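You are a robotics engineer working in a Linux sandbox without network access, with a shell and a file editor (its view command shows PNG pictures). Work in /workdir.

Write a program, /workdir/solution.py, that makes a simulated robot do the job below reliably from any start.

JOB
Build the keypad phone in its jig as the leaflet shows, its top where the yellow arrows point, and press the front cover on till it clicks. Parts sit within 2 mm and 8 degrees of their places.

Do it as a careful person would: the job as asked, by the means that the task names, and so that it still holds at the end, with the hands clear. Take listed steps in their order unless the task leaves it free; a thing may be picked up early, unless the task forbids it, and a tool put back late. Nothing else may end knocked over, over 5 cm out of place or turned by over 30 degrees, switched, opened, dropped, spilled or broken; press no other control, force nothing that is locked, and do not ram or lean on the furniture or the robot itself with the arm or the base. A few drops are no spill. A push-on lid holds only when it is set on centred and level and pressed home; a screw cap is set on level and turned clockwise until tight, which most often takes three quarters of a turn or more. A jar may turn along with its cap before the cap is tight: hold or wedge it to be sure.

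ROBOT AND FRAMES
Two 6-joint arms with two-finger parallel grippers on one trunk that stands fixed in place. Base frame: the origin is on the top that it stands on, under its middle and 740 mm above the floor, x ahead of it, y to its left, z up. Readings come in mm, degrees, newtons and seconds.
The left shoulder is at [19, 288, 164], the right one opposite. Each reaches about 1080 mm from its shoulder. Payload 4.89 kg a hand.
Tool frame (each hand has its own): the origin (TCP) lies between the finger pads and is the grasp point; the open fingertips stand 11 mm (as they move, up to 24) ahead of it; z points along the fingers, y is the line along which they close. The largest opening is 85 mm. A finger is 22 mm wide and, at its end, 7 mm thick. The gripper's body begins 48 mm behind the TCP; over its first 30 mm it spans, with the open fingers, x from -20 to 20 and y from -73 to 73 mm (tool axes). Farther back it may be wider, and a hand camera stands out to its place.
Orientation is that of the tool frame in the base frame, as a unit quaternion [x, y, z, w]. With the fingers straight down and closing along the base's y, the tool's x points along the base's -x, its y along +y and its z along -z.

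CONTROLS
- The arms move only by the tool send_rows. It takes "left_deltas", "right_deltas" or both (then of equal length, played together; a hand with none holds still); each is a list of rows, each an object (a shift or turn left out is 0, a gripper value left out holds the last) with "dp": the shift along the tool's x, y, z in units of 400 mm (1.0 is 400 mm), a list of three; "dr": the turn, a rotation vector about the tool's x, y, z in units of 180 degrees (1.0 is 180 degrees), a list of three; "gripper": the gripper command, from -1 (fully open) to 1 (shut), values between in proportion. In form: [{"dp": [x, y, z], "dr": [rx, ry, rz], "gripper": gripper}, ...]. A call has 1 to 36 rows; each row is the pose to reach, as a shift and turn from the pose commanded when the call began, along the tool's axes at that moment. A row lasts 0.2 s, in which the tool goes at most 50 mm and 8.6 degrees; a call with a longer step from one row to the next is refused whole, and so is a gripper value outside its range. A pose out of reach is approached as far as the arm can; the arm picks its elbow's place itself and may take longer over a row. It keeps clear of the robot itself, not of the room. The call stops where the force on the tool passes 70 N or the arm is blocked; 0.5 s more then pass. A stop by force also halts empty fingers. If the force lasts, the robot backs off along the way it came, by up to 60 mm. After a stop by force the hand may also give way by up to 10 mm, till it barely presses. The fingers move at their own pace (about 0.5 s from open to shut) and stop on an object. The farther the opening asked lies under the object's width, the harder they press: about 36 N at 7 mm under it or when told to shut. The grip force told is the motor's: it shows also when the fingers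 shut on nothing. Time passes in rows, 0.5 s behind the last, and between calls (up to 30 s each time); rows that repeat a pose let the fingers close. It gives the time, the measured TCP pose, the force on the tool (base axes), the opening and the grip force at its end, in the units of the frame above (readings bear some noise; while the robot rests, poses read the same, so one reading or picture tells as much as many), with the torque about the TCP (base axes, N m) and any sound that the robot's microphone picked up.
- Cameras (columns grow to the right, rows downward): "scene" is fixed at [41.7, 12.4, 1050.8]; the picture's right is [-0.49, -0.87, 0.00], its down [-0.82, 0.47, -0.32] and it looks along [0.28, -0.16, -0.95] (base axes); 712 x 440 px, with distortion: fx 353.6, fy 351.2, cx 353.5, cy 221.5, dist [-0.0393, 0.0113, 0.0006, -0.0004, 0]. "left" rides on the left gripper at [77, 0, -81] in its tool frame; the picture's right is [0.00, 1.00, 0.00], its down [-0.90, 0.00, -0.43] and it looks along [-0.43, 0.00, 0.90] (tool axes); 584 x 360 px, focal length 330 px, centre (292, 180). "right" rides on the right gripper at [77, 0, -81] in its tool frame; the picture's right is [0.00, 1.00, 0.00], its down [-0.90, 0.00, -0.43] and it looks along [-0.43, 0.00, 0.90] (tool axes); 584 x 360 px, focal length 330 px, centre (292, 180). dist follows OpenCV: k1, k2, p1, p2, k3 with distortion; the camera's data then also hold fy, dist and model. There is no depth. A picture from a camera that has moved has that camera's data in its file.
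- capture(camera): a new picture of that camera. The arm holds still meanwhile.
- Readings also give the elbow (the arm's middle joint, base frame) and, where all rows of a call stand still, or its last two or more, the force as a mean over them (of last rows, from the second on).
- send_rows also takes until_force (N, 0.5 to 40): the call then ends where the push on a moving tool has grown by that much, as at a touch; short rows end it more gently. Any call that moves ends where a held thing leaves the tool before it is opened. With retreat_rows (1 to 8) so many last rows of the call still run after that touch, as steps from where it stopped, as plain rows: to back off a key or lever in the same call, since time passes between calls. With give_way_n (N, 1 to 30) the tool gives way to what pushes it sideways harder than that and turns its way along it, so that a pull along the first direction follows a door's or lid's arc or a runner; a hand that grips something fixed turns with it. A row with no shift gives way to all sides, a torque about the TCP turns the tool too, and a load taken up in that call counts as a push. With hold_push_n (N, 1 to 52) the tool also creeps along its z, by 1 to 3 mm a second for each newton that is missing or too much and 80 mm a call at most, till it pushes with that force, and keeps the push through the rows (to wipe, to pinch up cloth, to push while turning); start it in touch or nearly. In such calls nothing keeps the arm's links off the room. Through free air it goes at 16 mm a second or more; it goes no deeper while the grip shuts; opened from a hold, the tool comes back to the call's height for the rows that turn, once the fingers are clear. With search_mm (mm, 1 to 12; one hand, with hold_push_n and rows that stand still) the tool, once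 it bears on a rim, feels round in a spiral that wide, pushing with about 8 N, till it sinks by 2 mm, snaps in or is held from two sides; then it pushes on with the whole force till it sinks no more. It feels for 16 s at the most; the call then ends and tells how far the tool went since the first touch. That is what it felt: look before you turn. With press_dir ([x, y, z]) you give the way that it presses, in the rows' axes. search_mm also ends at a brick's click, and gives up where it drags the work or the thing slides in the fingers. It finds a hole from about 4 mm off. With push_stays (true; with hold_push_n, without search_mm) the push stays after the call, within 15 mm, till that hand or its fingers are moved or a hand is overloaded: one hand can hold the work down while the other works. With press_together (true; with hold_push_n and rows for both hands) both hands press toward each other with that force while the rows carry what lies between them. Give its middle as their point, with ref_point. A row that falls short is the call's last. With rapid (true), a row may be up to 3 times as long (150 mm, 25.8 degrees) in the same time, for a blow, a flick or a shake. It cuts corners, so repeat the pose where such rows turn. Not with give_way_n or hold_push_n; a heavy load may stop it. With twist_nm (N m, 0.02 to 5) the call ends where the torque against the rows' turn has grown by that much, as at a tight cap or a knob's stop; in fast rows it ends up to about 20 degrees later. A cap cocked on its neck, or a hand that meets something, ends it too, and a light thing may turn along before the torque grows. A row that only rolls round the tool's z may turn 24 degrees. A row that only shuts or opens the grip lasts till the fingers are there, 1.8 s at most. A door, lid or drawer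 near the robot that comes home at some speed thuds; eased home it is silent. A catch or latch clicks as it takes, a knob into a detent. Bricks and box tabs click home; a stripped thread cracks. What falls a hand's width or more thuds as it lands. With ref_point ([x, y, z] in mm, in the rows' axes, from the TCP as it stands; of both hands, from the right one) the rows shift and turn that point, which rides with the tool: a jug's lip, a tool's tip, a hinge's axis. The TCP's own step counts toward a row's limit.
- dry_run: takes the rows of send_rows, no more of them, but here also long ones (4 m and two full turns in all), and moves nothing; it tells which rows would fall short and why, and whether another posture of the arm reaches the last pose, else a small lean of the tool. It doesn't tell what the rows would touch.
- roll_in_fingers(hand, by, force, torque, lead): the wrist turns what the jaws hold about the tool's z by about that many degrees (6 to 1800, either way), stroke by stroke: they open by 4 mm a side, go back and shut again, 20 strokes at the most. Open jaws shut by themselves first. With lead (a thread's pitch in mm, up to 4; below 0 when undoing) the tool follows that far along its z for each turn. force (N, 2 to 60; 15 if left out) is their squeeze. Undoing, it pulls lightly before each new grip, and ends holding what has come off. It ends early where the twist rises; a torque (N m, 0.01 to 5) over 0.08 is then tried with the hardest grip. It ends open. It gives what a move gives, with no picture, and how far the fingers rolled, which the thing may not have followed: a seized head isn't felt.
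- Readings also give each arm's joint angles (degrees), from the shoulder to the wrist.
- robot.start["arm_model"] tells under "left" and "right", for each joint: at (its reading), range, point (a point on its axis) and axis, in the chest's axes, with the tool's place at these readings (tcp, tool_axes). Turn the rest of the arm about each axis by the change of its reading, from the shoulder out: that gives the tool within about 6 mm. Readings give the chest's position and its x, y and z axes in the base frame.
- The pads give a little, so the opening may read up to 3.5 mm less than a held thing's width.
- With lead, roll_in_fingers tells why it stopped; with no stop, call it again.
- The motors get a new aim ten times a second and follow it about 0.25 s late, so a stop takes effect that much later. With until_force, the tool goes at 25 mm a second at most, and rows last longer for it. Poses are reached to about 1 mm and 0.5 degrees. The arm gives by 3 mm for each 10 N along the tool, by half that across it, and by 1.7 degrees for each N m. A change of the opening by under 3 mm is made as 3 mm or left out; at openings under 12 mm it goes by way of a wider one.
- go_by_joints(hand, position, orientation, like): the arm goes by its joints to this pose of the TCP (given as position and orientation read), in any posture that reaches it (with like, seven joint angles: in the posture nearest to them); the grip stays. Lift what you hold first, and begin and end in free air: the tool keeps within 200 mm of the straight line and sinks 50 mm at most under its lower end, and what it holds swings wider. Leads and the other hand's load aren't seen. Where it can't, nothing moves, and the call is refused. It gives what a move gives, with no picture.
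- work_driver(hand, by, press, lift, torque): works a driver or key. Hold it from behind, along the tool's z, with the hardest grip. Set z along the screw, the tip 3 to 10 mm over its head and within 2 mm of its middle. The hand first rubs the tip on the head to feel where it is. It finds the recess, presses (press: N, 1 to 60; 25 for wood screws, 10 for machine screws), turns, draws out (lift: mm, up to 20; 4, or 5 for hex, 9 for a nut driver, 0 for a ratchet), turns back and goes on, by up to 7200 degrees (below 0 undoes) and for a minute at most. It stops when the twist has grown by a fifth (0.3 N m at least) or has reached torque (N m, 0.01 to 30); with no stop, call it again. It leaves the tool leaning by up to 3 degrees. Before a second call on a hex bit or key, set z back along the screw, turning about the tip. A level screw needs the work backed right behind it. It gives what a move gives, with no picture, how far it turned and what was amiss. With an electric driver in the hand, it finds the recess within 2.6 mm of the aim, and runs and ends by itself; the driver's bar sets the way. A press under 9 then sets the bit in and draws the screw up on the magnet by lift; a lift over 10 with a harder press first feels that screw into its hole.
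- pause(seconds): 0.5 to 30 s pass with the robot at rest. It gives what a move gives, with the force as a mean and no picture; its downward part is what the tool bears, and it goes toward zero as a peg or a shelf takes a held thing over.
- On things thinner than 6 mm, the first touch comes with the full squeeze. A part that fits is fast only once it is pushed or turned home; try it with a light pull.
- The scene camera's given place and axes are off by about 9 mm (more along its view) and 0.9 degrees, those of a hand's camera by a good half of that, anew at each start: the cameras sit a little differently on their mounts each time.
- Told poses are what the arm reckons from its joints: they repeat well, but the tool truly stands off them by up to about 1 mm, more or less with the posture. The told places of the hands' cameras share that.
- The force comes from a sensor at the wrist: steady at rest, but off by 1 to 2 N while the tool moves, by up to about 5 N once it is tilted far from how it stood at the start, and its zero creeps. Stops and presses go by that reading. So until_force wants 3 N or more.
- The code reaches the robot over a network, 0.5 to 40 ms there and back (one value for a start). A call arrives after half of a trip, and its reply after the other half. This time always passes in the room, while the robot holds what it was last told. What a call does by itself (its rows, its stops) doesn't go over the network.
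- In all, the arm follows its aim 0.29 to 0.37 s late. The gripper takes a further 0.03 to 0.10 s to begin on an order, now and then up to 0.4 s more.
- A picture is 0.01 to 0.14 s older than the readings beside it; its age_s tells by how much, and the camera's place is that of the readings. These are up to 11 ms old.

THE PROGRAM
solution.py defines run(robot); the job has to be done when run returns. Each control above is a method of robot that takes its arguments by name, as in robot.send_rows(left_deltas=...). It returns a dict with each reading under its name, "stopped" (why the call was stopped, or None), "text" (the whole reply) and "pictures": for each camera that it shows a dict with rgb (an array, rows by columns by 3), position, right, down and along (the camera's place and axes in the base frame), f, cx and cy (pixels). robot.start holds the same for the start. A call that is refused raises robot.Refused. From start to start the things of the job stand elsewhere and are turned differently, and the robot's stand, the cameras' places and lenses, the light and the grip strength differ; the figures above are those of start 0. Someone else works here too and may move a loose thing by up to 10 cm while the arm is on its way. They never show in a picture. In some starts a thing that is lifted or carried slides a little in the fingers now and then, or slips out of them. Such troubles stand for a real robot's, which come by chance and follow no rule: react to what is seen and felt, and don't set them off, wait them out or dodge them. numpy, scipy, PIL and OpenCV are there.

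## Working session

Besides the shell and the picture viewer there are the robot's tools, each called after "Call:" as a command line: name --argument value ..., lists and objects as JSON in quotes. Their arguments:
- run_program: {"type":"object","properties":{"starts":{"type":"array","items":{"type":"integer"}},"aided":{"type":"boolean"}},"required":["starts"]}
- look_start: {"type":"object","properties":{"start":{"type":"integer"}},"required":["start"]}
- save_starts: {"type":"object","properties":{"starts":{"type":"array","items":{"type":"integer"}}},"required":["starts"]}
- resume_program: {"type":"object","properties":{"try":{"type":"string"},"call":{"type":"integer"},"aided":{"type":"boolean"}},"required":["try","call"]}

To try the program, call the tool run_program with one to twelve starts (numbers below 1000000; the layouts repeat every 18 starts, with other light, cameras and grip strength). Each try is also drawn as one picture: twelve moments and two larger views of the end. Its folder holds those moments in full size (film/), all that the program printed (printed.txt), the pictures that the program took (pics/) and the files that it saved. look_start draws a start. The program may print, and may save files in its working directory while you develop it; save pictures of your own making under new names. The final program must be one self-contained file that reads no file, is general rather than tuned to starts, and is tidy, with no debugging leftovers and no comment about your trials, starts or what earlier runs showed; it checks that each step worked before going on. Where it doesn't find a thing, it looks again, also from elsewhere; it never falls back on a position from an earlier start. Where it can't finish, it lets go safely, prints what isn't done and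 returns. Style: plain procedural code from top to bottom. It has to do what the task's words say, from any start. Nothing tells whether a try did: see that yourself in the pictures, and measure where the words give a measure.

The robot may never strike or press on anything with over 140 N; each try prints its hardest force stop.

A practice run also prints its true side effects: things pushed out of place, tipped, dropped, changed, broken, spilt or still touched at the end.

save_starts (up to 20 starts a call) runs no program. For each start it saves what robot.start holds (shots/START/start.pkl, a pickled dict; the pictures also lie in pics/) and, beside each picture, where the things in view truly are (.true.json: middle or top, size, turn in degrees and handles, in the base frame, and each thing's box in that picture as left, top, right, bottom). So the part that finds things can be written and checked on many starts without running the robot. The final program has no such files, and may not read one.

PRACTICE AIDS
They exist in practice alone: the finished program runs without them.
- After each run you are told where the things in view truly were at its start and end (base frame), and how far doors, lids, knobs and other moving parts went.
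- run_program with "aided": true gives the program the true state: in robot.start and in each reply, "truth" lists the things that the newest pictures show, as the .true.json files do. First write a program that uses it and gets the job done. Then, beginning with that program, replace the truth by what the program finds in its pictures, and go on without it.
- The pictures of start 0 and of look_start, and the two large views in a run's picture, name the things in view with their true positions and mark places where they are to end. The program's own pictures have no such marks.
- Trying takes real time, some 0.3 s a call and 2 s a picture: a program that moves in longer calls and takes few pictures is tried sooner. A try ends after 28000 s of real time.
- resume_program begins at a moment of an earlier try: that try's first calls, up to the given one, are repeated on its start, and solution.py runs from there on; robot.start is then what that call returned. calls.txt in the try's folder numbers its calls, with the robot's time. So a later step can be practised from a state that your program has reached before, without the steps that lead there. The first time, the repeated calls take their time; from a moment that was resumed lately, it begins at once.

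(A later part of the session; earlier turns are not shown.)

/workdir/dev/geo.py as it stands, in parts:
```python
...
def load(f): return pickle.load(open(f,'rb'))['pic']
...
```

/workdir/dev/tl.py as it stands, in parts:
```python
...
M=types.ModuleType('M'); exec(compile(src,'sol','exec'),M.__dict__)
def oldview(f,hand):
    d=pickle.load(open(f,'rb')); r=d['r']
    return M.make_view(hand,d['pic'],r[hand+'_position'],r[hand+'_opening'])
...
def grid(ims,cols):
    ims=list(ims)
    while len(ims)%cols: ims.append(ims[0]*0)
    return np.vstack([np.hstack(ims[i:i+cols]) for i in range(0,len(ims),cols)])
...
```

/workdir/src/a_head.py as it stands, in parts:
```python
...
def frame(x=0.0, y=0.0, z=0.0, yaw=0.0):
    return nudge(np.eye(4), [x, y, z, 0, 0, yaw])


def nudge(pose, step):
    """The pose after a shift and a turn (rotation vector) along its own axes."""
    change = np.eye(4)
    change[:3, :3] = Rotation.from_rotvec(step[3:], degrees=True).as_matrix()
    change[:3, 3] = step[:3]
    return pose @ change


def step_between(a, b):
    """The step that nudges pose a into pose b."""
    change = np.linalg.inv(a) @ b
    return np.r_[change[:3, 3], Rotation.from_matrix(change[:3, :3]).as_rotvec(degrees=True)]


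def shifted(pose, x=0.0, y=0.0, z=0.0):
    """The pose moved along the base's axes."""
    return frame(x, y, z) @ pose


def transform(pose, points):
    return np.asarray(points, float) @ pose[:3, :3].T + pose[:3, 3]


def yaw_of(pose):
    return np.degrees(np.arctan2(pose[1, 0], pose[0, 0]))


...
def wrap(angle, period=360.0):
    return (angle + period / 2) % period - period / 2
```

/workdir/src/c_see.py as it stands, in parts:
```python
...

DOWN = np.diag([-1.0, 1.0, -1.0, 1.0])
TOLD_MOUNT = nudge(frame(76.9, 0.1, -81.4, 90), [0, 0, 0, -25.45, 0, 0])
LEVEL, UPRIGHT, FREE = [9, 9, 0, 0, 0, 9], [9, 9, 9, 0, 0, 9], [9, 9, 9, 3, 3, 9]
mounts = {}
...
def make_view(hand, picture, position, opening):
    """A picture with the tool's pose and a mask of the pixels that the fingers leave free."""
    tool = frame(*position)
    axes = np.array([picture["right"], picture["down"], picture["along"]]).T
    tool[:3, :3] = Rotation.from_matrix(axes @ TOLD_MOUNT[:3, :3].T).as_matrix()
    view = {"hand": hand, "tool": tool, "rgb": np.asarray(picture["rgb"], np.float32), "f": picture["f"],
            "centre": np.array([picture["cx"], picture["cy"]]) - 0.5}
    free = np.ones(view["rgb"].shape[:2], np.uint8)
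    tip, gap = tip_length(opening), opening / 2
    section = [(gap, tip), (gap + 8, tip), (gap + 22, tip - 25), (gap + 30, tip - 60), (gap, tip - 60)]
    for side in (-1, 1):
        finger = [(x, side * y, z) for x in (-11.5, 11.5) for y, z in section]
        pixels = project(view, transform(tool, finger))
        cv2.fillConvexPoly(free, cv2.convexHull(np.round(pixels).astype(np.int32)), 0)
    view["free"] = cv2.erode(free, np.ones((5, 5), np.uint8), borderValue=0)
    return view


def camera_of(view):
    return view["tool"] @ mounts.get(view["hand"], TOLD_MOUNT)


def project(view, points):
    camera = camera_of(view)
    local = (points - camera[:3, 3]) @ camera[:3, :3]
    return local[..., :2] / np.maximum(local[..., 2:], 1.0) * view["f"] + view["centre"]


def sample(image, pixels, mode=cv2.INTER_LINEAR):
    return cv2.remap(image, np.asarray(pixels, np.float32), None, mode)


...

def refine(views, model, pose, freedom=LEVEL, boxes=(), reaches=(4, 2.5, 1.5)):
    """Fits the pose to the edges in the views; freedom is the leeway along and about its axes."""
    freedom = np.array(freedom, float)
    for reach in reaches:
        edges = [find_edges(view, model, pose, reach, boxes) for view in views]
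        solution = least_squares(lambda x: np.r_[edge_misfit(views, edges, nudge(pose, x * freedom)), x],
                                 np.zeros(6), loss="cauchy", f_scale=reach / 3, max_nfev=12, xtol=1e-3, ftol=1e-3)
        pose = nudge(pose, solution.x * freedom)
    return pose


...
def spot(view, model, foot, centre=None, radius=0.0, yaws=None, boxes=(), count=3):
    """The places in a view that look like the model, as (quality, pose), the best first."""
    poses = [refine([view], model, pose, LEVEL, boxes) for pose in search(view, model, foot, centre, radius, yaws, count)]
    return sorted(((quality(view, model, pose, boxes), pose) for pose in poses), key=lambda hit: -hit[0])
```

```bash
cd /workdir/dev; cat e3.py; head -c 3000 ../runs/005_start0/printed.txt; tail -n +1 ../runs/005_start0/calls.txt | head -20 | cut -c1-200; grep -n "park\|polar" -r e*.py t*.py | head
```

```text
def run(robot):
    S['r']=robot.start
    move(robot,'left',[380,380,300],DOWN)
    move(robot,'right',[450,-620,300],DOWN)
    move(robot,'left',[330,80,150],DOWN)
    h='left'
    def pt(c,a,u,v,z): return np.r_[np.array(c)+Rz(a)[:2,:2]@[u,v],z]
    n=0
    for yaw,tilt,z in [(7,10,70),(52,0,60),(97,10,70),(97,-20,50),(7,-20,50),(-38,10,100),(-83,0,60),(-83,20,60),(7,25,60)]:
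        view(robot,h,[235,125,15],yaw,tilt,z,f'A{n:02d}',row=140); n+=1
    move(robot,'left',[330,-200,150],DOWN)
    n=0
    for c in [(320,-272),(250,-272),(245,-350),(241,-411),(316,-416),(320,-355)]:
        for yaw,tilt in [(-4,0),(-4,-25),(-4,15),(-94,0),(-94,-25)]:
            view(robot,h,[*c,17],yaw,tilt,30,f'P{n:02d}',row=115); n+=1
    move(robot,h,[320,-110,100],DOWN)
    for g in [-1,-0.6,-0.4,-0.2,0,0.2,0.4,0.6,0.8,1]:
        move(robot,h,[320,-110,55],Rz(-90)@DOWN,grip=g,hold=4)
        snap(robot,h,f'G{g}')
        o=S['r'][h+'_opening']; f0=S['r'][h+'_force']
        r=move(robot,h,[320,-110,20],Rz(-90)@DOWN,step=1.5,until_force=4)
        a=(r[h+'_position'],r[h+'_force'])
        r=upd(robot.pause(seconds=0.5))
        print(g,o,f0,a,r[h+'_position'],r[h+'_force'],r[h+'_torque'],r[h+'_opening'])
        if g==0: print(r['text'])
    move(robot,h,[320,-110,100],DOWN,grip=-1)
    for k in range(8):
        p=np.array([300+5*k,-110+7*(k%3),100-4*k]); R=Rz(10*k)@DOWN
        r=move(robot,h,p,R); e=[(pose(h)[0]-p).round(1),Rot.from_matrix(pose(h)[1]@R.T).as_rotvec(degrees=True).round(2)]
        r=upd(robot.pause(seconds=0.5)); e+=[(pose(h)[0]-p).round(1),Rot.from_matrix(pose(h)[1]@R.T).as_rotvec(degrees=True).round(2)]
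        r=upd(robot.send_rows(left_deltas=[{}])); e+=[(pose(h)[0]-p).round(1)]
        r=move(robot,h,p,R); e+=[(pose(h)[0]-p).round(1),Rot.from_matrix(pose(h)[1]@R.T).as_rotvec(degrees=True).round(2)]
        print(*e)
short P05 [ 3.39951163 -9.40362525 38.        ]
short P06 [ 6.15048081 -9.59599176 34.47550568]
short P07 [-1.17005489 -8.25611931 35.66188059]
short P08 [45.59637475 31.00048837 37.7       ]
short P09 [45.40400824 28.24951919 34.27550568]
short P10 [-1.90048837 56.49637475 38.        ]
short P11 [ 0.85048081 56.30400824 34.47550568]
short P12 [-6.87005489 56.84388069 35.56188059]
short P13 [49.39637475 99.10048837 38.2       ]
short P14 [48.80400824 95.24951919 34.77550568]
short P15 [ -0.50048837 112.49637475  38.3       ]
short P16 [  2.25048081 112.30400824  34.77550568]
short P17 [ -5.47005489 112.84388069  35.86188059]
short P18 [ 52.99637475 159.00048837  38.3       ]
short P19 [ 52.80400824 156.24951919  34.77550568]
short P20 [-75.50048837 117.49637475  38.3       ]
short P21 [-72.74951919 117.30400824  34.77550568]
short P22 [-80.47005489 117.84388069  35.86188059]
short P23 [-21.60362525 162.80048837  37.2       ]
short P24 [-21.39599176 155.44951919  33.87550568]
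short P25 [-78.70048837  50.59637475  38.2       ]
short P26 [-75.94951919  50.40400824  34.67550568]
short P27 [-83.67005489  50.94388069  35.76188059]
STOPPED stopped in row 18 (left hand): the force on the tool changed by as much as was asked; the commanded pose now lies on the row's line, as far along as the tool got
-1 85.0 [0.0, 0.7, 0.9] ([320.2, -109.7, 32.4], [-0.7, 0.6, 1.1]) [320.2, -109.7, 32.4] [-0.5, 0.8, 0.9] [-0.1, -0.08, 0.01] 85.0
STOPPED stopped in row 15 (left hand): the force on the tool changed by as much as was asked; the commanded pose now lies on the row's line, as far along as the tool got
-0.6 68.2 [-0.3, 1.4, 0.0] ([319.8, -110.1, 38.2], [0.4, 0.9, 1.5]) [319.8, -110.1, 38.2] [0.6, 1.0, 1.1] [-0.12, 0.07, -0.01] 68.2
STOPPED stopped in row 12 (left hand): the force on the tool changed by as much as was asked; the commanded pose now lies on the row's line, as far along as the tool got
-0.4 59.1 [0.4, 1.0, -0.3] ([319.9, -110.3, 40.5], [-0.1, 0.1, 1.0]) [319.9, -110.3, 40.5] [-0.5, 0.1, 0.7] [-0.03, -0.08, 0.02] 59.1
STOPPED stopped in row 11 (left hand): the force on the tool changed by as much as was asked; the commanded pose now lies on the row's line, as far along as the tool got
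-0.2 51.1 [-0.1, 0.2, 0.0] ([320.4, -110.0, 42.1], [0.0, 0.3, 0.2]) [320.4, -110.0, 42.1] [0.3, 0.3, 0.0] [-0.06, 0.03, 0.01] 51.4
STOPPED stopped in row 10 (left hand): the force on the tool changed by as much as was asked; the commanded pose now lies on the row's line, as far along as the tool got
0 42.3 [0.3, 0.3, 0.4] ([320.2, -110.1, 43.7], [-0.1, 0.6, 1.3]) [320.2, -110.1, 43.7] [0.0, 0.6, 0.9] [-0.09, 0.02, 0.01] 42.3
time: 159.0
left_position: [320.2, -110.1, 43.7]
left_orientation: [0.708, 0.707, 0.0, 0.002]
left_force: [0.0, 0.6, 0.9]
left_mean force: [-0.06, 0.64, 0.9]
left_torque: [-0.09, 0.02, 0.01]
left_opening: 42.3
left_grasp_force: 0.0
left_joint angles: [50.8, 25.5, 0.0, 106.6, 132.3, 90.0, -39.4]
left_elbow: [170.1, 274.1, 548.0]
right_position: [450.01 2.0 s send_rows
2 4.2 s send_rows
3 6.3 s send_rows
4 7.9 s send_rows
5 8.0 s capture
6 8.8 s send_rows
7 10.5 s send_rows
8 11.7 s send_rows
9 11.7 s capture
10 12.6 s send_rows
11 14.3 s send_rows
12 15.5 s send_rows
13 15.5 s capture
14 16.4 s send_rows
15 17.7 s send_rows
16 18.9 s send_rows
17 18.9 s capture
18 19.8 s send_rows
19 22.7 s send_rows
20 23.9 s send_rows
```

```bash
cd /workdir/src; python3 - <<'E'
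s=open('c_see.py').read()
s=s.replace('''DOWN = np.diag([-1.0, 1.0, -1.0, 1.0])
TOLD_MOUNT = nudge(frame(76.9, 0.1, -81.4, 90), [0, 0, 0, -25.45, 0, 0])''','''# A hand's pose is its tool frame turned upright: z back along the fingers, x away from the camera.
UPRIGHT_TOOL = np.diag([-1.0, 1.0, -1.0, 1.0])
TOLD_MOUNT = UPRIGHT_TOOL @ nudge(frame(76.9, 0.1, -81.4, 90), [0, 0, 0, -25.45, 0, 0])''')
s=s.replace('''    section = [(gap, tip), (gap + 8, tip), (gap + 22, tip - 25), (gap + 30, tip - 60), (gap, tip - 60)]
    for side in (-1, 1):
        finger = [(x, side * y, z) for x in (-11.5, 11.5) for y, z in section]
''','''    section = [(gap, -tip), (gap + 7, -tip), (gap + 15, 20 - tip), (gap + 15, 50 - tip), (gap, 50 - tip)]
    for side in (-1, 1):
        finger = [(x, side * y, z) for x in (-11, 11) for y, z in section]
''')
s=s.replace('LEVEL, UPRIGHT, FREE = [9, 9, 0, 0, 0, 9], [9, 9, 9, 0, 0, 9], [9, 9, 9, 3, 3, 9]','FLAT, LEVEL, FREE = [9, 9, 0, 0, 0, 9], [9, 9, 9, 0, 0, 9], [9, 9, 9, 3, 3, 9]').replace('freedom=LEVEL','freedom=FLAT').replace('pose, LEVEL, boxes','pose, FLAT, boxes')
open('c_see.py','w').write(s)
E
cat > d_move.py <<'E'
# ---------------------------------------------------------------- moving

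SIDE = {"left": 1, "right": -1}
readings = {}


class Trouble(Exception):
    """A step of the job could not be done."""


def hand_pose(hand):
    pose = frame(*readings[hand + "_position"])
    pose[:3, :3] = Rotation.from_quat(readings[hand + "_orientation"]).as_matrix()
    return pose @ UPRIGHT_TOOL


def arm_base(hand):
    return np.array(readings["arm_model"][hand]["point"][0][:2]) + np.array(readings["chest position"][:2])


def wrist_angle(hand, pose):
    """The arm's heading at this pose, and the hand's yaw measured from it."""
    out = pose[:2, 3] - arm_base(hand)
    heading = np.degrees(np.arctan2(out[1], out[0]) + SIDE[hand] * np.arcsin(133 / max(np.linalg.norm(out), 150)))
    return heading, wrap(yaw_of(pose) - heading)


def line(hand, start, goal, pace=45.0):
    """Poses one row apart from start to goal, turning the way round that the wrist allows."""
    turn = sum(wrist_angle(hand, goal)) - sum(wrist_angle(hand, start))
    rest = step_between(frame(yaw=turn) @ start, goal) * [0, 0, 0, 1, 1, 1]
    shift = goal[:3, 3] - start[:3, 3]
    count = int(max(np.linalg.norm(shift) / pace, (abs(turn) + np.linalg.norm(rest)) / 8)) + 1
    poses = []
    for t in np.arange(1, count + 1) / count:
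        poses.append(nudge(frame(yaw=turn * t) @ start, rest * t))
        poses[-1][:3, 3] = start[:3, 3] + shift * t
    return poses


def rows_for(hand, poses, opening=None):
    start = hand_pose(hand)
    steps = [step_between(start, pose) * [-1, 1, -1, -1, 1, -1] for pose in poses]
    grip = {} if opening is None else {"gripper": float(np.clip(1 - opening / 42.5, -1, 1))}
    return [{"dp": (step[:3] / 400).tolist(), "dr": (step[3:] / 180).tolist(), **grip} for step in steps]


def move(robot, hand, *goals, pace=45.0, opening=None, hold=0, **options):
    """Moves through the goals in straight lines. Returns False if the move was stopped."""
    poses = [hand_pose(hand)]
    for goal in goals:
        poses += line(hand, poses[-1], goal, pace)
    poses = poses[1:] + [poses[-1]] * hold
    while poses:
        turns = np.cumsum(np.abs(wrap(np.diff([yaw_of(pose) for pose in [hand_pose(hand)] + poses]))))
        count = min(int((turns < 170).sum()), 36)
        readings.update(robot.send_rows(**{hand + "_deltas": rows_for(hand, poses[:count], opening)}, **options))
        poses = poses[count:]
        if readings["stopped"] or (poses and np.linalg.norm(poses[0][:3, 3] - hand_pose(hand)[:3, 3]) > 49):
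            return False
    return True


def at_height(pose, z):
    return shifted(pose, z=z - pose[2, 3])


def take_view(robot, hand):
    picture = robot.capture(camera=hand)["pictures"][hand]
    return make_view(hand, picture, readings[hand + "_position"], readings[hand + "_opening"])


E
cat > /workdir/dev/mk.sh <<'E'
#!/bin/bash
# mk.sh [footer.py]: build solution.py from src (+ practice footer)
cd /workdir; cat src/[a-y]_*.py $@ > solution.py; python3 -c "import ast;ast.parse(open('solution.py').read())" && wc -l solution.py
E
chmod +x /workdir/dev/mk.sh
cat > /workdir/dev/x1.py <<'E'

def run(robot):
    readings.update(robot.start)
    np.set_printoptions(precision=1,suppress=True,linewidth=170)
    for h in SIDE:
        p=hand_pose(h); print(move(robot,h,at_height(p,430),frame(450,SIDE[h]*350,450)), readings[h+'_joint angles'],readings[h+'_elbow'])
    tests={'right':[(56,290,93),(121,317,3),(180,321,93),(282,317,65),(352,311,-25),(222,337,93),(287,364,3),(345,366,93),(203,317,82),(196,253,30),(144,174,116),(95,121,3),(90,201,3),(215,-20,0),(215,-20,90),(160,-20,90),(330,-130,90)],
      'left':[(142,-277,-13),(172,-322,-21),(189,-376,-8),(226,-415,10),(305,-440,16),(377,-419,16),(141,-218,3),(171,-136,3),(377,-167,-152),(295,-112,-191),(215,-20,0),(215,-20,-180),(330,-130,-180)]}
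    for idle,work in(('left','right'),('right','left')):
        s=SIDE[idle]
        for park in [(250,150,680),(170,110,680),(100,90,680),(170,110,560)]:
            ok=move(robot,idle,frame(400,s*150,620),frame(park[0],s*park[1],park[2],-s*45))
            print('PARK',idle,park,ok,hand_pose(idle)[:3,3],readings[idle+'_joint angles'],readings[idle+'_elbow'],readings['stopped'])
            print(' in',move(robot,work,frame(380,-s*150,330),frame(280,0,150)),hand_pose(work)[:3,3])
            for x,y,a in tests[work]:
                out=[]
                for z in(35,110):
                    ps=line(work,hand_pose(work),frame(x,y,z,a),100)
                    ps=ps[::-1][::3][::-1]
                    r=robot.dry_run(**{work+'_deltas':rows_for(work,ps)})
                    out.append([str(v)[:230] for k,v in r.items() if 'short' in k])
                if out[0] or out[1]: print('  ',x,y,a,out)
            move(robot,work,frame(380,-s*150,330),frame(450,-s*350,450))
        move(robot,idle,frame(400,s*150,620),frame(450,s*350,450))
E
/workdir/dev/mk.sh dev/x1.py
```

```text
457 solution.py
```

Call:
run_program --starts '[9]'

```text
start 9: the program ran to its end; ended at 91 s after 268 calls; force stops 0; side effects: none; picture: runs/008_start9/film.png
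truly, at the start (base frame, mm): rear shell middle [95.0, 121.0, 19.0], turned -87.0 degrees; flat battery middle [56.0, 290.0, 16.0], turned -87.0 degrees; main board middle [91.0, 201.0, 14.0], turned -87.0 degrees; display middle [141.0, -218.0, 15.0], turned -87.0 degrees; call key strip middle [145.0, -279.0, 16.0], turned -87.0 degrees; number keypad middle [216.0, -213.0, 16.0], turned -87.0 degrees; front cover middle [171.0, -136.0, 10.0], turned -87.0 degrees; leaflet middle [479.0, 104.0, 133.0], turned -84.0 degrees
truly, at the end (base frame, mm): rear shell middle [95.0, 121.0, 19.0], turned -87.0 degrees; flat battery middle [56.0, 290.0, 16.0], turned -87.0 degrees; main board middle [91.0, 201.0, 14.0], turned -87.0 degrees; display middle [141.0, -218.0, 15.0], turned -87.0 degrees; number keypad middle [216.0, -213.0, 16.0], turned -87.0 degrees; front cover middle [171.0, -136.0, 10.0], turned -87.0 degrees; leaflet middle [479.0, 104.0, 133.0], turned -84.0 degrees
es the last pose from here; it does with the tool turned by [-9.0, 12.0, 0.0] degrees about the base axes)'], ['row 2 (row 2: the arm would meet the other arm; short by 17.0 mm and 0.0 degrees; no clear posture reaches the last pose from here; it does with the tool turned by [-15.0, 2.0, 0.0] degrees about the base axes)']]
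   226 -415 10 [['row 2 (row 2: the arm would meet the other arm; short by 34.0 mm and 1.0 degrees; no clear posture reaches the last pose from here; it does with the tool turned by [-12.0, 9.0, 0.0] degrees about the base axes)'], []]
   295 -112 -191 [['row 8 (row 8: joint 6 at its end (1 is at the shoulder); short by 3.0 mm and 46.0 degrees; another posture of the arm reaches the last pose)'], ['row 8 (row 8: joint 6 at its end (1 is at the shoulder); short by 3.0 mm and 46.0 degrees; another posture of the arm reaches the last pose)']]
PARK right (170, 110, 560) True [ 169.8 -109.6  559.9] [46.4, -16.0, 0.0, 70.2, 54.1, 89.9, 1.0] [-26.0, -500.0, 572.8] None
 in True [280.2  -0.7 151.4]
   142 -277 -13 [["row 2 (row 2: the arm would meet the robot's body; short by 11.0 mm and 0.0 degrees; no clear posture reaches the last pose from here; it does with the tool turned by [-15.0, 3.0, 0.0] degrees about the base axes)"], []]
   172 -322 -21 [["row 2 (row 2: the arm would meet the robot's body; short by 10.0 mm and 1.0 degrees; no clear posture reaches the last pose from here; it does with the tool turned by [-14.0, 5.0, 0.0] degrees about the base axes)"], []]
   189 -376 -8 [['row 2 (row 2: the arm would meet the other arm; short by 33.0 mm and 1.0 degrees; no clear posture reaches the last pose from here; it does with the tool turned by [-9.0, 12.0, 0.0] degrees about the base axes)'], ['row 2 (row 2: the arm would meet the other arm; short by 21.0 mm and 0.0 degrees; no clear posture reaches the last pose from here; it does with the tool turned by [-15.0, 2.0, 0.0] degrees about the base axes)']]
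   226 -415 10 [['row 2 (row 2: the arm would meet the other arm; short by 38.0 mm and 1.0 degrees; no clear posture reaches the last pose from here; it does with the tool turned by [-12.0, 9.0, 0.0] degrees about the base axes)'], []]
   295 -112 -191 [['row 8 (row 8: joint 6 at its end (1 is at the shoulder); short by 3.0 mm and 46.0 degrees; another posture of the arm reaches the last pose)'], ['row 8 (row 8: joint 6 at its end (1 is at the shoulder); short by 3.0 mm and 46.0 degrees; another posture of the arm reaches the last pose)']]
```

```bash
cd /workdir; sed -e 's/no clear posture reaches the last pose from here;//g; s/about the base axes//g; s/it does with the tool turned by/lean/g; s/the arm would meet//g; s/row [0-9]* (row [0-9]*: //g; s/ degrees//g' runs/008_start9/printed.txt | cut -c1-190
```

```text
True [-9.6, -14.0, 0.0, 86.8, 73.0, 90.1, -9.6] [-40.1, 396.0, 576.0]
True [-9.7, -13.9, 0.0, 86.7, 72.9, 89.8, -9.7] [-38.9, -396.0, 577.1]
PARK left (250, 150, 680) True [249.6 149.3 680. ] [31.0, -0.7, 0.0, 32.6, 31.9, 89.9, -13.9] [52.0, 416.9, 589.1] None
 in True [278.8  -0.1 150. ]
   56 290 93 [['row 3, 4 (row 3:  the other arm; short by 5.0 mm and 1.0; no clear posture reaches the last pose from here)'], ['row 3, 4 (row 3:  the other arm; short by 10.0 mm and 3.0; no
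   121 317 3 [[' the other arm; short by 83.0 mm and 0.0; no clear posture reaches the last pose from here)'], [' the other arm; short by 71.0 mm and 0.0; no clear posture reaches the last p
PARK left (170, 110, 680) True [170.1 110.6 679.6] [46.7, -1.0, 0.0, 33.0, 32.1, 90.5, 1.6] [50.0, 420.8, 589.0] None
 in True [279.2  -0.9 149.4]
   56 290 93 [[' the other arm; short by 57.0 mm and 14.0;  lean [30.0, 2.0, 0.0] )'], [' the other arm; short by 63.0 mm and 16.0; no clear posture reaches the last pose from here)']]
   121 317 3 [[' the other arm; short by 39.0 mm and 0.0; no clear posture reaches the last pose from here)'], [' the other arm; short by 34.0 mm and 0.0; no clear posture reaches the last p
PARK left (100, 90, 680) True [ 99.4  90.3 680.1] [59.7, -0.5, 0.0, 32.4, 32.1, 90.4, 14.8] [51.9, 420.1, 589.0] None
 in True [279.4   1.2 151.7]
   56 290 93 [[' the other arm; short by 17.0 mm and 4.0;  lean [10.0, 11.0, 0.0] )'], [' the other arm; short by 26.0 mm and 6.0;  lean [20.0, 22.0, 0.0] )']]
   121 317 3 [[" the robot's body; short by 39.0 mm and 0.0; no clear posture reaches the last pose from here)"], [' the other arm; short by 31.0 mm and 0.0; no clear posture reaches the las
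PARK left (170, 110, 560) True [169.6 109.9 559.4] [46.4, -16.1, 0.0, 70.4, 54.2, 89.9, 1.5] [-26.0, 500.9, 572.2] None
 in True [280.2   0.2 150.9]
   56 290 93 [[' the other arm; short by 60.0 mm and 15.0;  lean [30.0, 2.0, 0.0] )'], [' the other arm; short by 65.0 mm and 17.0; no clear posture reaches the last pose from here)']]
   121 317 3 [[' the other arm; short by 39.0 mm and 0.0; no clear posture reaches the last pose from here)'], [' the other arm; short by 33.0 mm and 0.0; no clear posture reaches the last p
PARK right (250, 150, 680) True [ 250.  -149.4  679.8] [30.9, -0.6, 0.0, 32.4, 31.8, 89.9, -14.3] [53.0, -416.2, 588.9] None
 in True [282.1  -0.5 149.6]
   142 -277 -13 [[' the other arm; short by 22.0 mm and 1.0;  lean [-15.0, 3.0, 0.0] )'], [' the other arm; short by 13.0 mm and 1.0;  lean [-15.0, 3.0, 0.0] )']]
   172 -322 -21 [[" the robot's body; short by 8.0 mm and 0.0;  lean [-14.0, 5.0, 0.0] )"], []]
   189 -376 -8 [[' the other arm; short by 36.0 mm and 1.0;  lean [-9.0, 12.0, 0.0] )'], [' the other arm; short by 27.0 mm and 1.0;  lean [-9.0, 12.0, 0.0] )']]
   226 -415 10 [[' the other arm; short by 42.0 mm and 1.0;  lean [-12.0, 9.0, 0.0] )'], []]
   295 -112 -191 [['joint 6 at its end (1 is at the shoulder); short by 3.0 mm and 46.0; another posture of the arm reaches the last pose)'], ['joint 6 at its end (1 is at the shoulder); sho
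   215 -20 -180 [['joint 6 at its end (1 is at the shoulder); short by 4.0 mm and 58.0; another posture of the arm reaches the last pose)'], ['joint 6 at its end (1 is at the shoulder); shor
   330 -130 -180 [['joint 6 at its end (1 is at the shoulder); short by 4.0 mm and 55.0; another posture of the arm reaches the last pose)'], ['joint 6 at its end (1 is at the shoulder); sho
PARK right (170, 110, 680) True [ 170.  -110.5  680.3] [46.5, -0.9, 0.0, 32.7, 31.9, 90.1, 1.6] [50.0, -420.0, 588.9] None
 in True [279.2  -1.3 152.8]
   142 -277 -13 [[" the robot's body; short by 11.0 mm and 0.0;  lean [-15.0, 3.0, 0.0] )"], []]
   172 -322 -21 [[" the robot's body; short by 14.0 mm and 1.0;  lean [-14.0, 5.0, 0.0] )"], []]
   189 -376 -8 [[' the other arm; short by 33.0 mm and 1.0;  lean [-9.0, 12.0, 0.0] )'], [' the other arm; short by 23.0 mm and 0.0;  lean [-9.0, 12.0, 0.0] )']]
   226 -415 10 [[' the other arm; short by 43.0 mm and 1.0;  lean [-12.0, 9.0, 0.0] )'], []]
   295 -112 -191 [['joint 6 at its end (1 is at the shoulder); short by 4.0 mm and 46.0; another posture of the arm reaches the last pose)'], ['joint 6 at its end (1 is at the shoulder); sho
   215 -20 -180 [['joint 6 at its end (1 is at the shoulder); short by 4.0 mm and 57.0; another posture of the arm reaches the last pose)'], ['joint 6 at its end (1 is at the shoulder); shor
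   330 -130 -180 [['joint 6 at its end (1 is at the shoulder); short by 4.0 mm and 55.0; another posture of the arm reaches the last pose)'], ['joint 6 at its end (1 is at the shoulder); sho
PARK right (100, 90, 680) True [ 99.7 -90.3 680.2] [59.6, -0.2, 0.0, 31.9, 31.7, 90.4, 14.8] [53.1, -418.1, 589.2] None
 in True [278.8   2.2 147.5]
   142 -277 -13 [[" the robot's body; short by 11.0 mm and 0.0;  lean [-15.0, 3.0, 0.0] )"], []]
   172 -322 -21 [[" the robot's body; short by 11.0 mm and 1.0;  lean [-14.0, 5.0, 0.0] )"], []]
   189 -376 -8 [[' the other arm; short by 32.0 mm and 1.0;  lean [-9.0, 12.0, 0.0] )'], [' the other arm; short by 17.0 mm and 0.0;  lean [-15.0, 2.0, 0.0] )']]
   226 -415 10 [[' the other arm; short by 34.0 mm and 1.0;  lean [-12.0, 9.0, 0.0] )'], []]
   295 -112 -191 [['joint 6 at its end (1 is at the shoulder); short by 3.0 mm and 46.0; another posture of the arm reaches the last pose)'], ['joint 6 at its end (1 is at the shoulder); sho
PARK right (170, 110, 560) True [ 169.8 -109.6  559.9] [46.4, -16.0, 0.0, 70.2, 54.1, 89.9, 1.0] [-26.0, -500.0, 572.8] None
 in True [280.2  -0.7 151.4]
   142 -277 -13 [[" the robot's body; short by 11.0 mm and 0.0;  lean [-15.0, 3.0, 0.0] )"], []]
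   172 -322 -21 [[" the robot's body; short by 10.0 mm and 1.0;  lean [-14.0, 5.0, 0.0] )"], []]
   189 -376 -8 [[' the other arm; short by 33.0 mm and 1.0;  lean [-9.0, 12.0, 0.0] )'], [' the other arm; short by 21.0 mm and 0.0;  lean [-15.0, 2.0, 0.0] )']]
   226 -415 10 [[' the other arm; short by 38.0 mm and 1.0;  lean [-12.0, 9.0, 0.0] )'], []]
   295 -112 -191 [['joint 6 at its end (1 is at the shoulder); short by 3.0 mm and 46.0; another posture of the arm reaches the last pose)'], ['joint 6 at its end (1 is at the shoulder); sho
```

```bash
cd /workdir/src; python3 - <<'E'
s=open('d_move.py').read()
s=s.replace('''    steps = [step_between(start, pose) * [-1, 1, -1, -1, 1, -1] for pose in poses]
    grip =''','''    steps = np.array([step_between(start, pose) for pose in poses]) * [-1, 1, -1, -1, 1, -1]
    for before, step in zip(steps, steps[1:]):
        if np.linalg.norm(step[3:] - before[3:]) > 180:
            step[3:] *= 1 - 360 / np.linalg.norm(step[3:])
    grip =''')
s=s.replace('''def at_height(''','''def reachable(robot, hand, *goals):
    """Whether the arm can go through the goals without meeting its limits or the robot itself."""
    poses = [hand_pose(hand)]
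    for goal in goals:
        poses += line(hand, poses[-1], goal)[::-6][::-1]
    return not any("short" in key for key in robot.dry_run(**{hand + "_deltas": rows_for(hand, poses[1:])}))


def raised(hand, swing=0.0):
    """The arm's pose high over its base, swung toward the other arm by so many degrees."""
    return frame(*arm_base(hand), 680, -SIDE[hand] * swing) @ frame(305, -SIDE[hand] * 133)


def at_height(''')
open('d_move.py','w').write(s)
E
cat > /workdir/dev/x1.py <<'E'

def run(robot):
    readings.update(robot.start)
    np.set_printoptions(precision=1,suppress=True,linewidth=170)
    for h in SIDE:
        p=hand_pose(h); print(move(robot,h,at_height(p,430),raised(h)), readings[h+'_joint angles'],readings[h+'_elbow'])
    tests={'right':[(56,290,3),(121,317,3),(124,273,3),(180,321,3),(282,317,-25),(352,311,-25),(222,337,3),(287,364,3),(203,317,-8),(196,253,30),(144,174,26),(95,121,3),(90,201,3),(215,-20,0),(160,-20,0),(330,-130,0)],
      'left':[(142,-277,-13),(172,-322,-21),(189,-376,-8),(226,-415,10),(241,-401,7),(305,-440,16),(377,-419,16),(141,-218,3),(171,-136,3),(377,-167,28),(295,-112,-11),(215,-20,0),(330,-130,0)]}
    import time
    for idle,work in(('left','right'),('right','left')):
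        s=SIDE[idle]
        for sw in (75,90):
            ok=move(robot,idle,*[raised(idle,a) for a in np.arange(15 if sw==75 else 90,sw+1,15)])
            print('PARK',idle,sw,ok,hand_pose(idle)[:3,3],readings[idle+'_joint angles'],readings[idle+'_elbow'],readings['stopped'])
            print(' in',move(robot,work,frame(340,-s*80,330),frame(280,0,150)),hand_pose(work)[:3,3])
            t=time.time()
            for x,y,a in tests[work]:
                print('  ',x,y,a,[int(reachable(robot,work,frame(280,0,150,a+k),frame(x,y,110,a+k),frame(x,y,35,a+k))) for k in (0,90,180,270)])
            print(time.time()-t)
            move(robot,work,frame(340,-s*80,330),raised(work))
        move(robot,idle,*[raised(idle,a) for a in np.arange(75,-1,-15)])
E
/workdir/dev/mk.sh dev/x1.py
```

```text
470 solution.py
```

Call:
run_program --starts '[9]'

```text
start 9: the program ran to its end; ended at 54 s after 248 calls; force stops 0; side effects: none; picture: runs/009_start9/film.png
truly, at the start (base frame, mm): rear shell middle [95.0, 121.0, 19.0], turned -87.0 degrees; flat battery middle [56.0, 290.0, 16.0], turned -87.0 degrees; main board middle [91.0, 201.0, 14.0], turned -87.0 degrees; display middle [141.0, -218.0, 15.0], turned -87.0 degrees; call key strip middle [145.0, -279.0, 16.0], turned -87.0 degrees; number keypad middle [216.0, -213.0, 16.0], turned -87.0 degrees; front cover middle [171.0, -136.0, 10.0], turned -87.0 degrees; leaflet middle [479.0, 104.0, 133.0], turned -84.0 degrees
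truly, at the end (base frame, mm): rear shell middle [95.0, 121.0, 19.0], turned -87.0 degrees; main board middle [91.0, 201.0, 14.0], turned -87.0 degrees; display middle [141.0, -218.0, 15.0], turned -87.0 degrees; number keypad middle [216.0, -213.0, 16.0], turned -87.0 degrees; front cover middle [171.0, -136.0, 10.0], turned -87.0 degrees
True [-0.1, -0.6, 0.0, 32.6, 32.2, 90.1, -0.2] [55.8, 413.0, 589.0]
True [-0.3, -0.6, 0.0, 32.6, 32.2, 89.9, -0.3] [54.9, -412.9, 588.9]
PARK left 75 True [ 10.5  90.7 679.3] [75.1, -0.4, 0.0, 32.4, 32.1, 90.3, 0.0] [52.0, 421.1, 588.9] None
 in True [280.2  -0.3 150.2]
   56 290 3 [0, 0, 0, 0]
   121 317 3 [0, 0, 0, 0]
   124 273 3 [0, 1, 0, 0]
   180 321 3 [1, 0, 1, 0]
   282 317 -25 [1, 1, 1, 0]
   352 311 -25 [1, 1, 1, 1]
   222 337 3 [1, 1, 1, 1]
   287 364 3 [1, 1, 1, 1]
   203 317 -8 [1, 1, 1, 1]
   196 253 30 [1, 1, 1, 1]
   144 174 26 [1, 1, 1, 1]
   95 121 3 [1, 1, 1, 1]
   90 201 3 [1, 1, 1, 1]
   215 -20 0 [1, 1, 1, 1]
   160 -20 0 [1, 1, 1, 1]
   330 -130 0 [1, 1, 1, 1]
4.879136323928833
PARK left 90 True [-72.3 115.3 680.5] [89.6, -0.4, 0.0, 32.1, 31.9, 90.0, -0.1] [52.9, 423.1, 589.0] None
 in True [281.    0.  150.2]
   56 290 3 [0, 0, 0, 0]
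   121 317 3 [0, 0, 0, 0]
   124 273 3 [0, 1, 0, 0]
   180 321 3 [1, 0, 1, 0]
   282 317 -25 [1, 1, 1, 0]
   352 311 -25 [1, 1, 1, 1]
   222 337 3 [1, 1, 1, 1]
   287 364 3 [1, 1, 1, 1]
   203 317 -8 [1, 1, 1, 1]
   196 253 30 [1, 1, 1, 1]
   144 174 26 [1, 1, 1, 1]
   95 121 3 [1, 1, 1, 1]
   90 201 3 [1, 1, 1, 1]
   215 -20 0 [1, 1, 1, 1]
   160 -20 0 [1, 1, 1, 1]
   330 -130 0 [1, 1, 1, 1]
6.552143096923828
PARK right 75 True [ 11.  -91.5 679.1] [74.8, -0.7, 0.0, 32.8, 32.3, 90.2, 0.0] [52.0, -423.2, 589.0] None
 in True [279.5  -1.1 151.4]
   142 -277 -13 [0, 0, 0, 1]
   172 -322 -21 [0, 0, 0, 1]
   189 -376 -8 [0, 0, 1, 0]
   226 -415 10 [0, 0, 1, 0]
   241 -401 7 [1, 1, 1, 1]
   305 -440 16 [1, 1, 1, 1]
   377 -419 16 [1, 1, 1, 1]
   141 -218 3 [1, 1, 1, 1]
   171 -136 3 [1, 1, 1, 1]
   377 -167 28 [1, 1, 1, 1]
   295 -112 -11 [1, 1, 1, 1]
   215 -20 0 [1, 1, 1, 1]
   330 -130 0 [1, 1, 1, 1]
4.160820007324219
PARK right 90 True [ -73.3 -115.5  680.4] [89.9, -0.4, 0.0, 32.2, 31.9, 90.1, -0.1] [52.8, -423.1, 589.0] None
 in True [280.    1.4 150. ]
   142 -277 -13 [0, 0, 0, 1]
   172 -322 -21 [0, 0, 0, 1]
   189 -376 -8 [0, 0, 1, 0]
   226 -415 10 [0, 0, 1, 0]
   241 -401 7 [1, 1, 1, 1]
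   305 -440 16 [1, 1, 1, 1]
   377 -419 16 [1, 1, 1, 1]
   141 -218 3 [1, 1, 1, 1]
   171 -136 3 [1, 1, 1, 1]
   377 -167 28 [1, 1, 1, 1]
   295 -112 -11 [1, 1, 1, 1]
   215 -20 0 [1, 1, 1, 1]
   330 -130 0 [1, 1, 1, 1]
3.670689821243286
```

```bash
cd /workdir/dev; cat > t4.py <<'E'
from tl import *
for s in range(18):
    st=pickle.load(open(f'/workdir/shots/{s}/start.pkl','rb'))
    print(s,[(h,st['pictures'][h]['f'],st['pictures'][h]['cx'],st['pictures'][h]['rgb'].shape[:2],'dist' in st['pictures'][h]) for h in('left','right')])
cal=np.load('cal0L.npy'); M.mounts['left']=M.nudge(M.TOLD_MOUNT,cal[:6])
def orth(v,pose,z,w,h,res=0.08,gain=1.3):
    U,V=np.meshgrid(np.arange(h/2,-h/2,-res),np.arange(w/2,-w/2,-res),indexing='ij')
    o=M.sample(v['rgb'],M.project(v,M.transform(pose,np.dstack([U,V,U*0+z]))),cv2.INTER_CUBIC)
    return np.clip(o*gain,0,255).astype(np.uint8)[:,:,::-1]
ims=[]
for k in range(30):
    v=oldview(f'/workdir/runs/005_start0/P{k:02d}.pkl','left')
    h=M.spot(v,M.MODELS['keypad'],13,np.array([320,-355.]),10,[-6,-4,-2])
    if h and h[0][0]>.55: print(k,h[0][0],ps(h[0][1]),M.camera_of(v)[2,3]); ims.append(orth(v,h[0][1],6,44,44,.1))
cv2.imwrite('../pics/a.png',grid(ims[:8],4))
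E
python3 t4.py
```

```text
0 [('left', 329.9, 292.0, (360, 584), False), ('right', 329.9, 292.0, (360, 584), False)]
1 [('left', 329.9, 292.0, (360, 584), False), ('right', 329.9, 292.0, (360, 584), False)]
2 [('left', 329.9, 292.0, (360, 584), False), ('right', 329.9, 292.0, (360, 584), False)]
3 [('left', 329.9, 292.0, (360, 584), False), ('right', 329.9, 292.0, (360, 584), False)]
4 [('left', 329.9, 292.0, (360, 584), False), ('right', 329.9, 292.0, (360, 584), False)]
5 [('left', 329.9, 292.0, (360, 584), False), ('right', 329.9, 292.0, (360, 584), False)]
6 [('left', 329.9, 292.0, (360, 584), False), ('right', 329.9, 292.0, (360, 584), False)]
7 [('left', 329.9, 292.0, (360, 584), False), ('right', 329.9, 292.0, (360, 584), False)]
8 [('left', 329.9, 292.0, (360, 584), False), ('right', 329.9, 292.0, (360, 584), False)]
9 [('left', 329.9, 292.0, (360, 584), False), ('right', 329.9, 292.0, (360, 584), False)]
10 [('left', 329.9, 292.0, (360, 584), False), ('right', 329.9, 292.0, (360, 584), False)]
11 [('left', 329.9, 292.0, (360, 584), False), ('right', 329.9, 292.0, (360, 584), False)]
12 [('left', 329.9, 292.0, (360, 584), False), ('right', 329.9, 292.0, (360, 584), False)]
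13 [('left', 329.9, 292.0, (360, 584), False), ('right', 329.9, 292.0, (360, 584), False)]
14 [('left', 329.9, 292.0, (360, 584), False), ('right', 329.9, 292.0, (360, 584), False)]
15 [('left', 329.9, 292.0, (360, 584), False), ('right', 329.9, 292.0, (360, 584), False)]
16 [('left', 329.9, 292.0, (360, 584), False), ('right', 329.9, 292.0, (360, 584), False)]
17 [('left', 329.9, 292.0, (360, 584), False), ('right', 329.9, 292.0, (360, 584), False)]
3 0.6685185801482626 [ 319.4  -354.13   13.     -3.35    0.  ] 119.92771562999178
4 0.6021557755764992 [ 319.31 -354.85   13.     -3.41    0.  ] 79.71794928154583
5 0.63992920254231 [ 319.02 -353.86   13.     -3.46    0.  ] 151.09706777850303
6 0.6140911625943261 [ 319.02 -353.82   13.     -3.47    0.  ] 151.08920802639443
7 0.613948005784504 [ 318.99 -353.97   13.     -3.56    0.  ] 151.19449939123314
8 0.566345984172536 [ 318.8  -353.63   13.     -3.6     0.  ] 151.77130302758889
9 0.5975683962832967 [ 318.85 -353.63   13.     -3.63    0.  ] 151.87010737371384
10 0.5899342048280677 [ 318.88 -353.73   13.     -3.4     0.  ] 153.115870225832
11 0.5673812853068286 [ 318.91 -353.73   13.     -3.4     0.  ] 153.11704760135066
12 0.5952424386234194 [ 318.87 -353.73   13.     -3.25    0.  ] 153.11709638579129
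13 0.6461352969705096 [ 318.78 -353.63   13.     -3.75    0.  ] 153.30887756070354
14 0.6100777715283228 [ 318.97 -354.     13.     -3.75    0.  ] 153.39710091934967
15 0.6110139228583366 [ 318.98 -354.03   13.     -3.79    0.  ] 153.39927532918932
16 0.5575510272553158 [ 318.98 -354.     13.     -3.82    0.  ] 153.39710091934967
17 0.5874926640698226 [ 318.99 -354.03   13.     -3.73    0.  ] 153.39609161062532
19 0.5921339642406318 [ 318.97 -354.01   13.     -3.8     0.  ] 153.39710091934967
20 0.5877737026114461 [ 318.98 -354.01   13.     -3.75    0.  ] 153.39710091934967
21 0.5989170057777933 [ 318.98 -354.     13.     -3.74    0.  ] 153.39609161062532
22 0.5967390147633057 [ 318.98 -354.02   13.     -3.73    0.  ] 153.39710091934967
23 0.6356947444144724 [ 319.   -353.9    13.     -3.34    0.  ] 152.32454076013306
24 0.5822016127824976 [ 318.97 -353.91   13.     -3.18    0.  ] 151.4629530699456
25 0.6060520145753344 [ 318.83 -353.91   13.     -3.55    0.  ] 152.25133185194903
26 0.5674480307583074 [ 318.83 -353.87   13.     -3.47    0.  ] 152.25133185194903
27 0.593442825536088 [ 318.83 -353.89   13.     -3.51    0.  ] 152.25133185194903
28 0.6558758187806282 [ 318.69 -354.71   13.     -3.38    0.  ] 120.10377600206034
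29 0.5913724720799443 [ 318.7  -354.51   13.     -3.29    0.  ] 78.92744108838761
```

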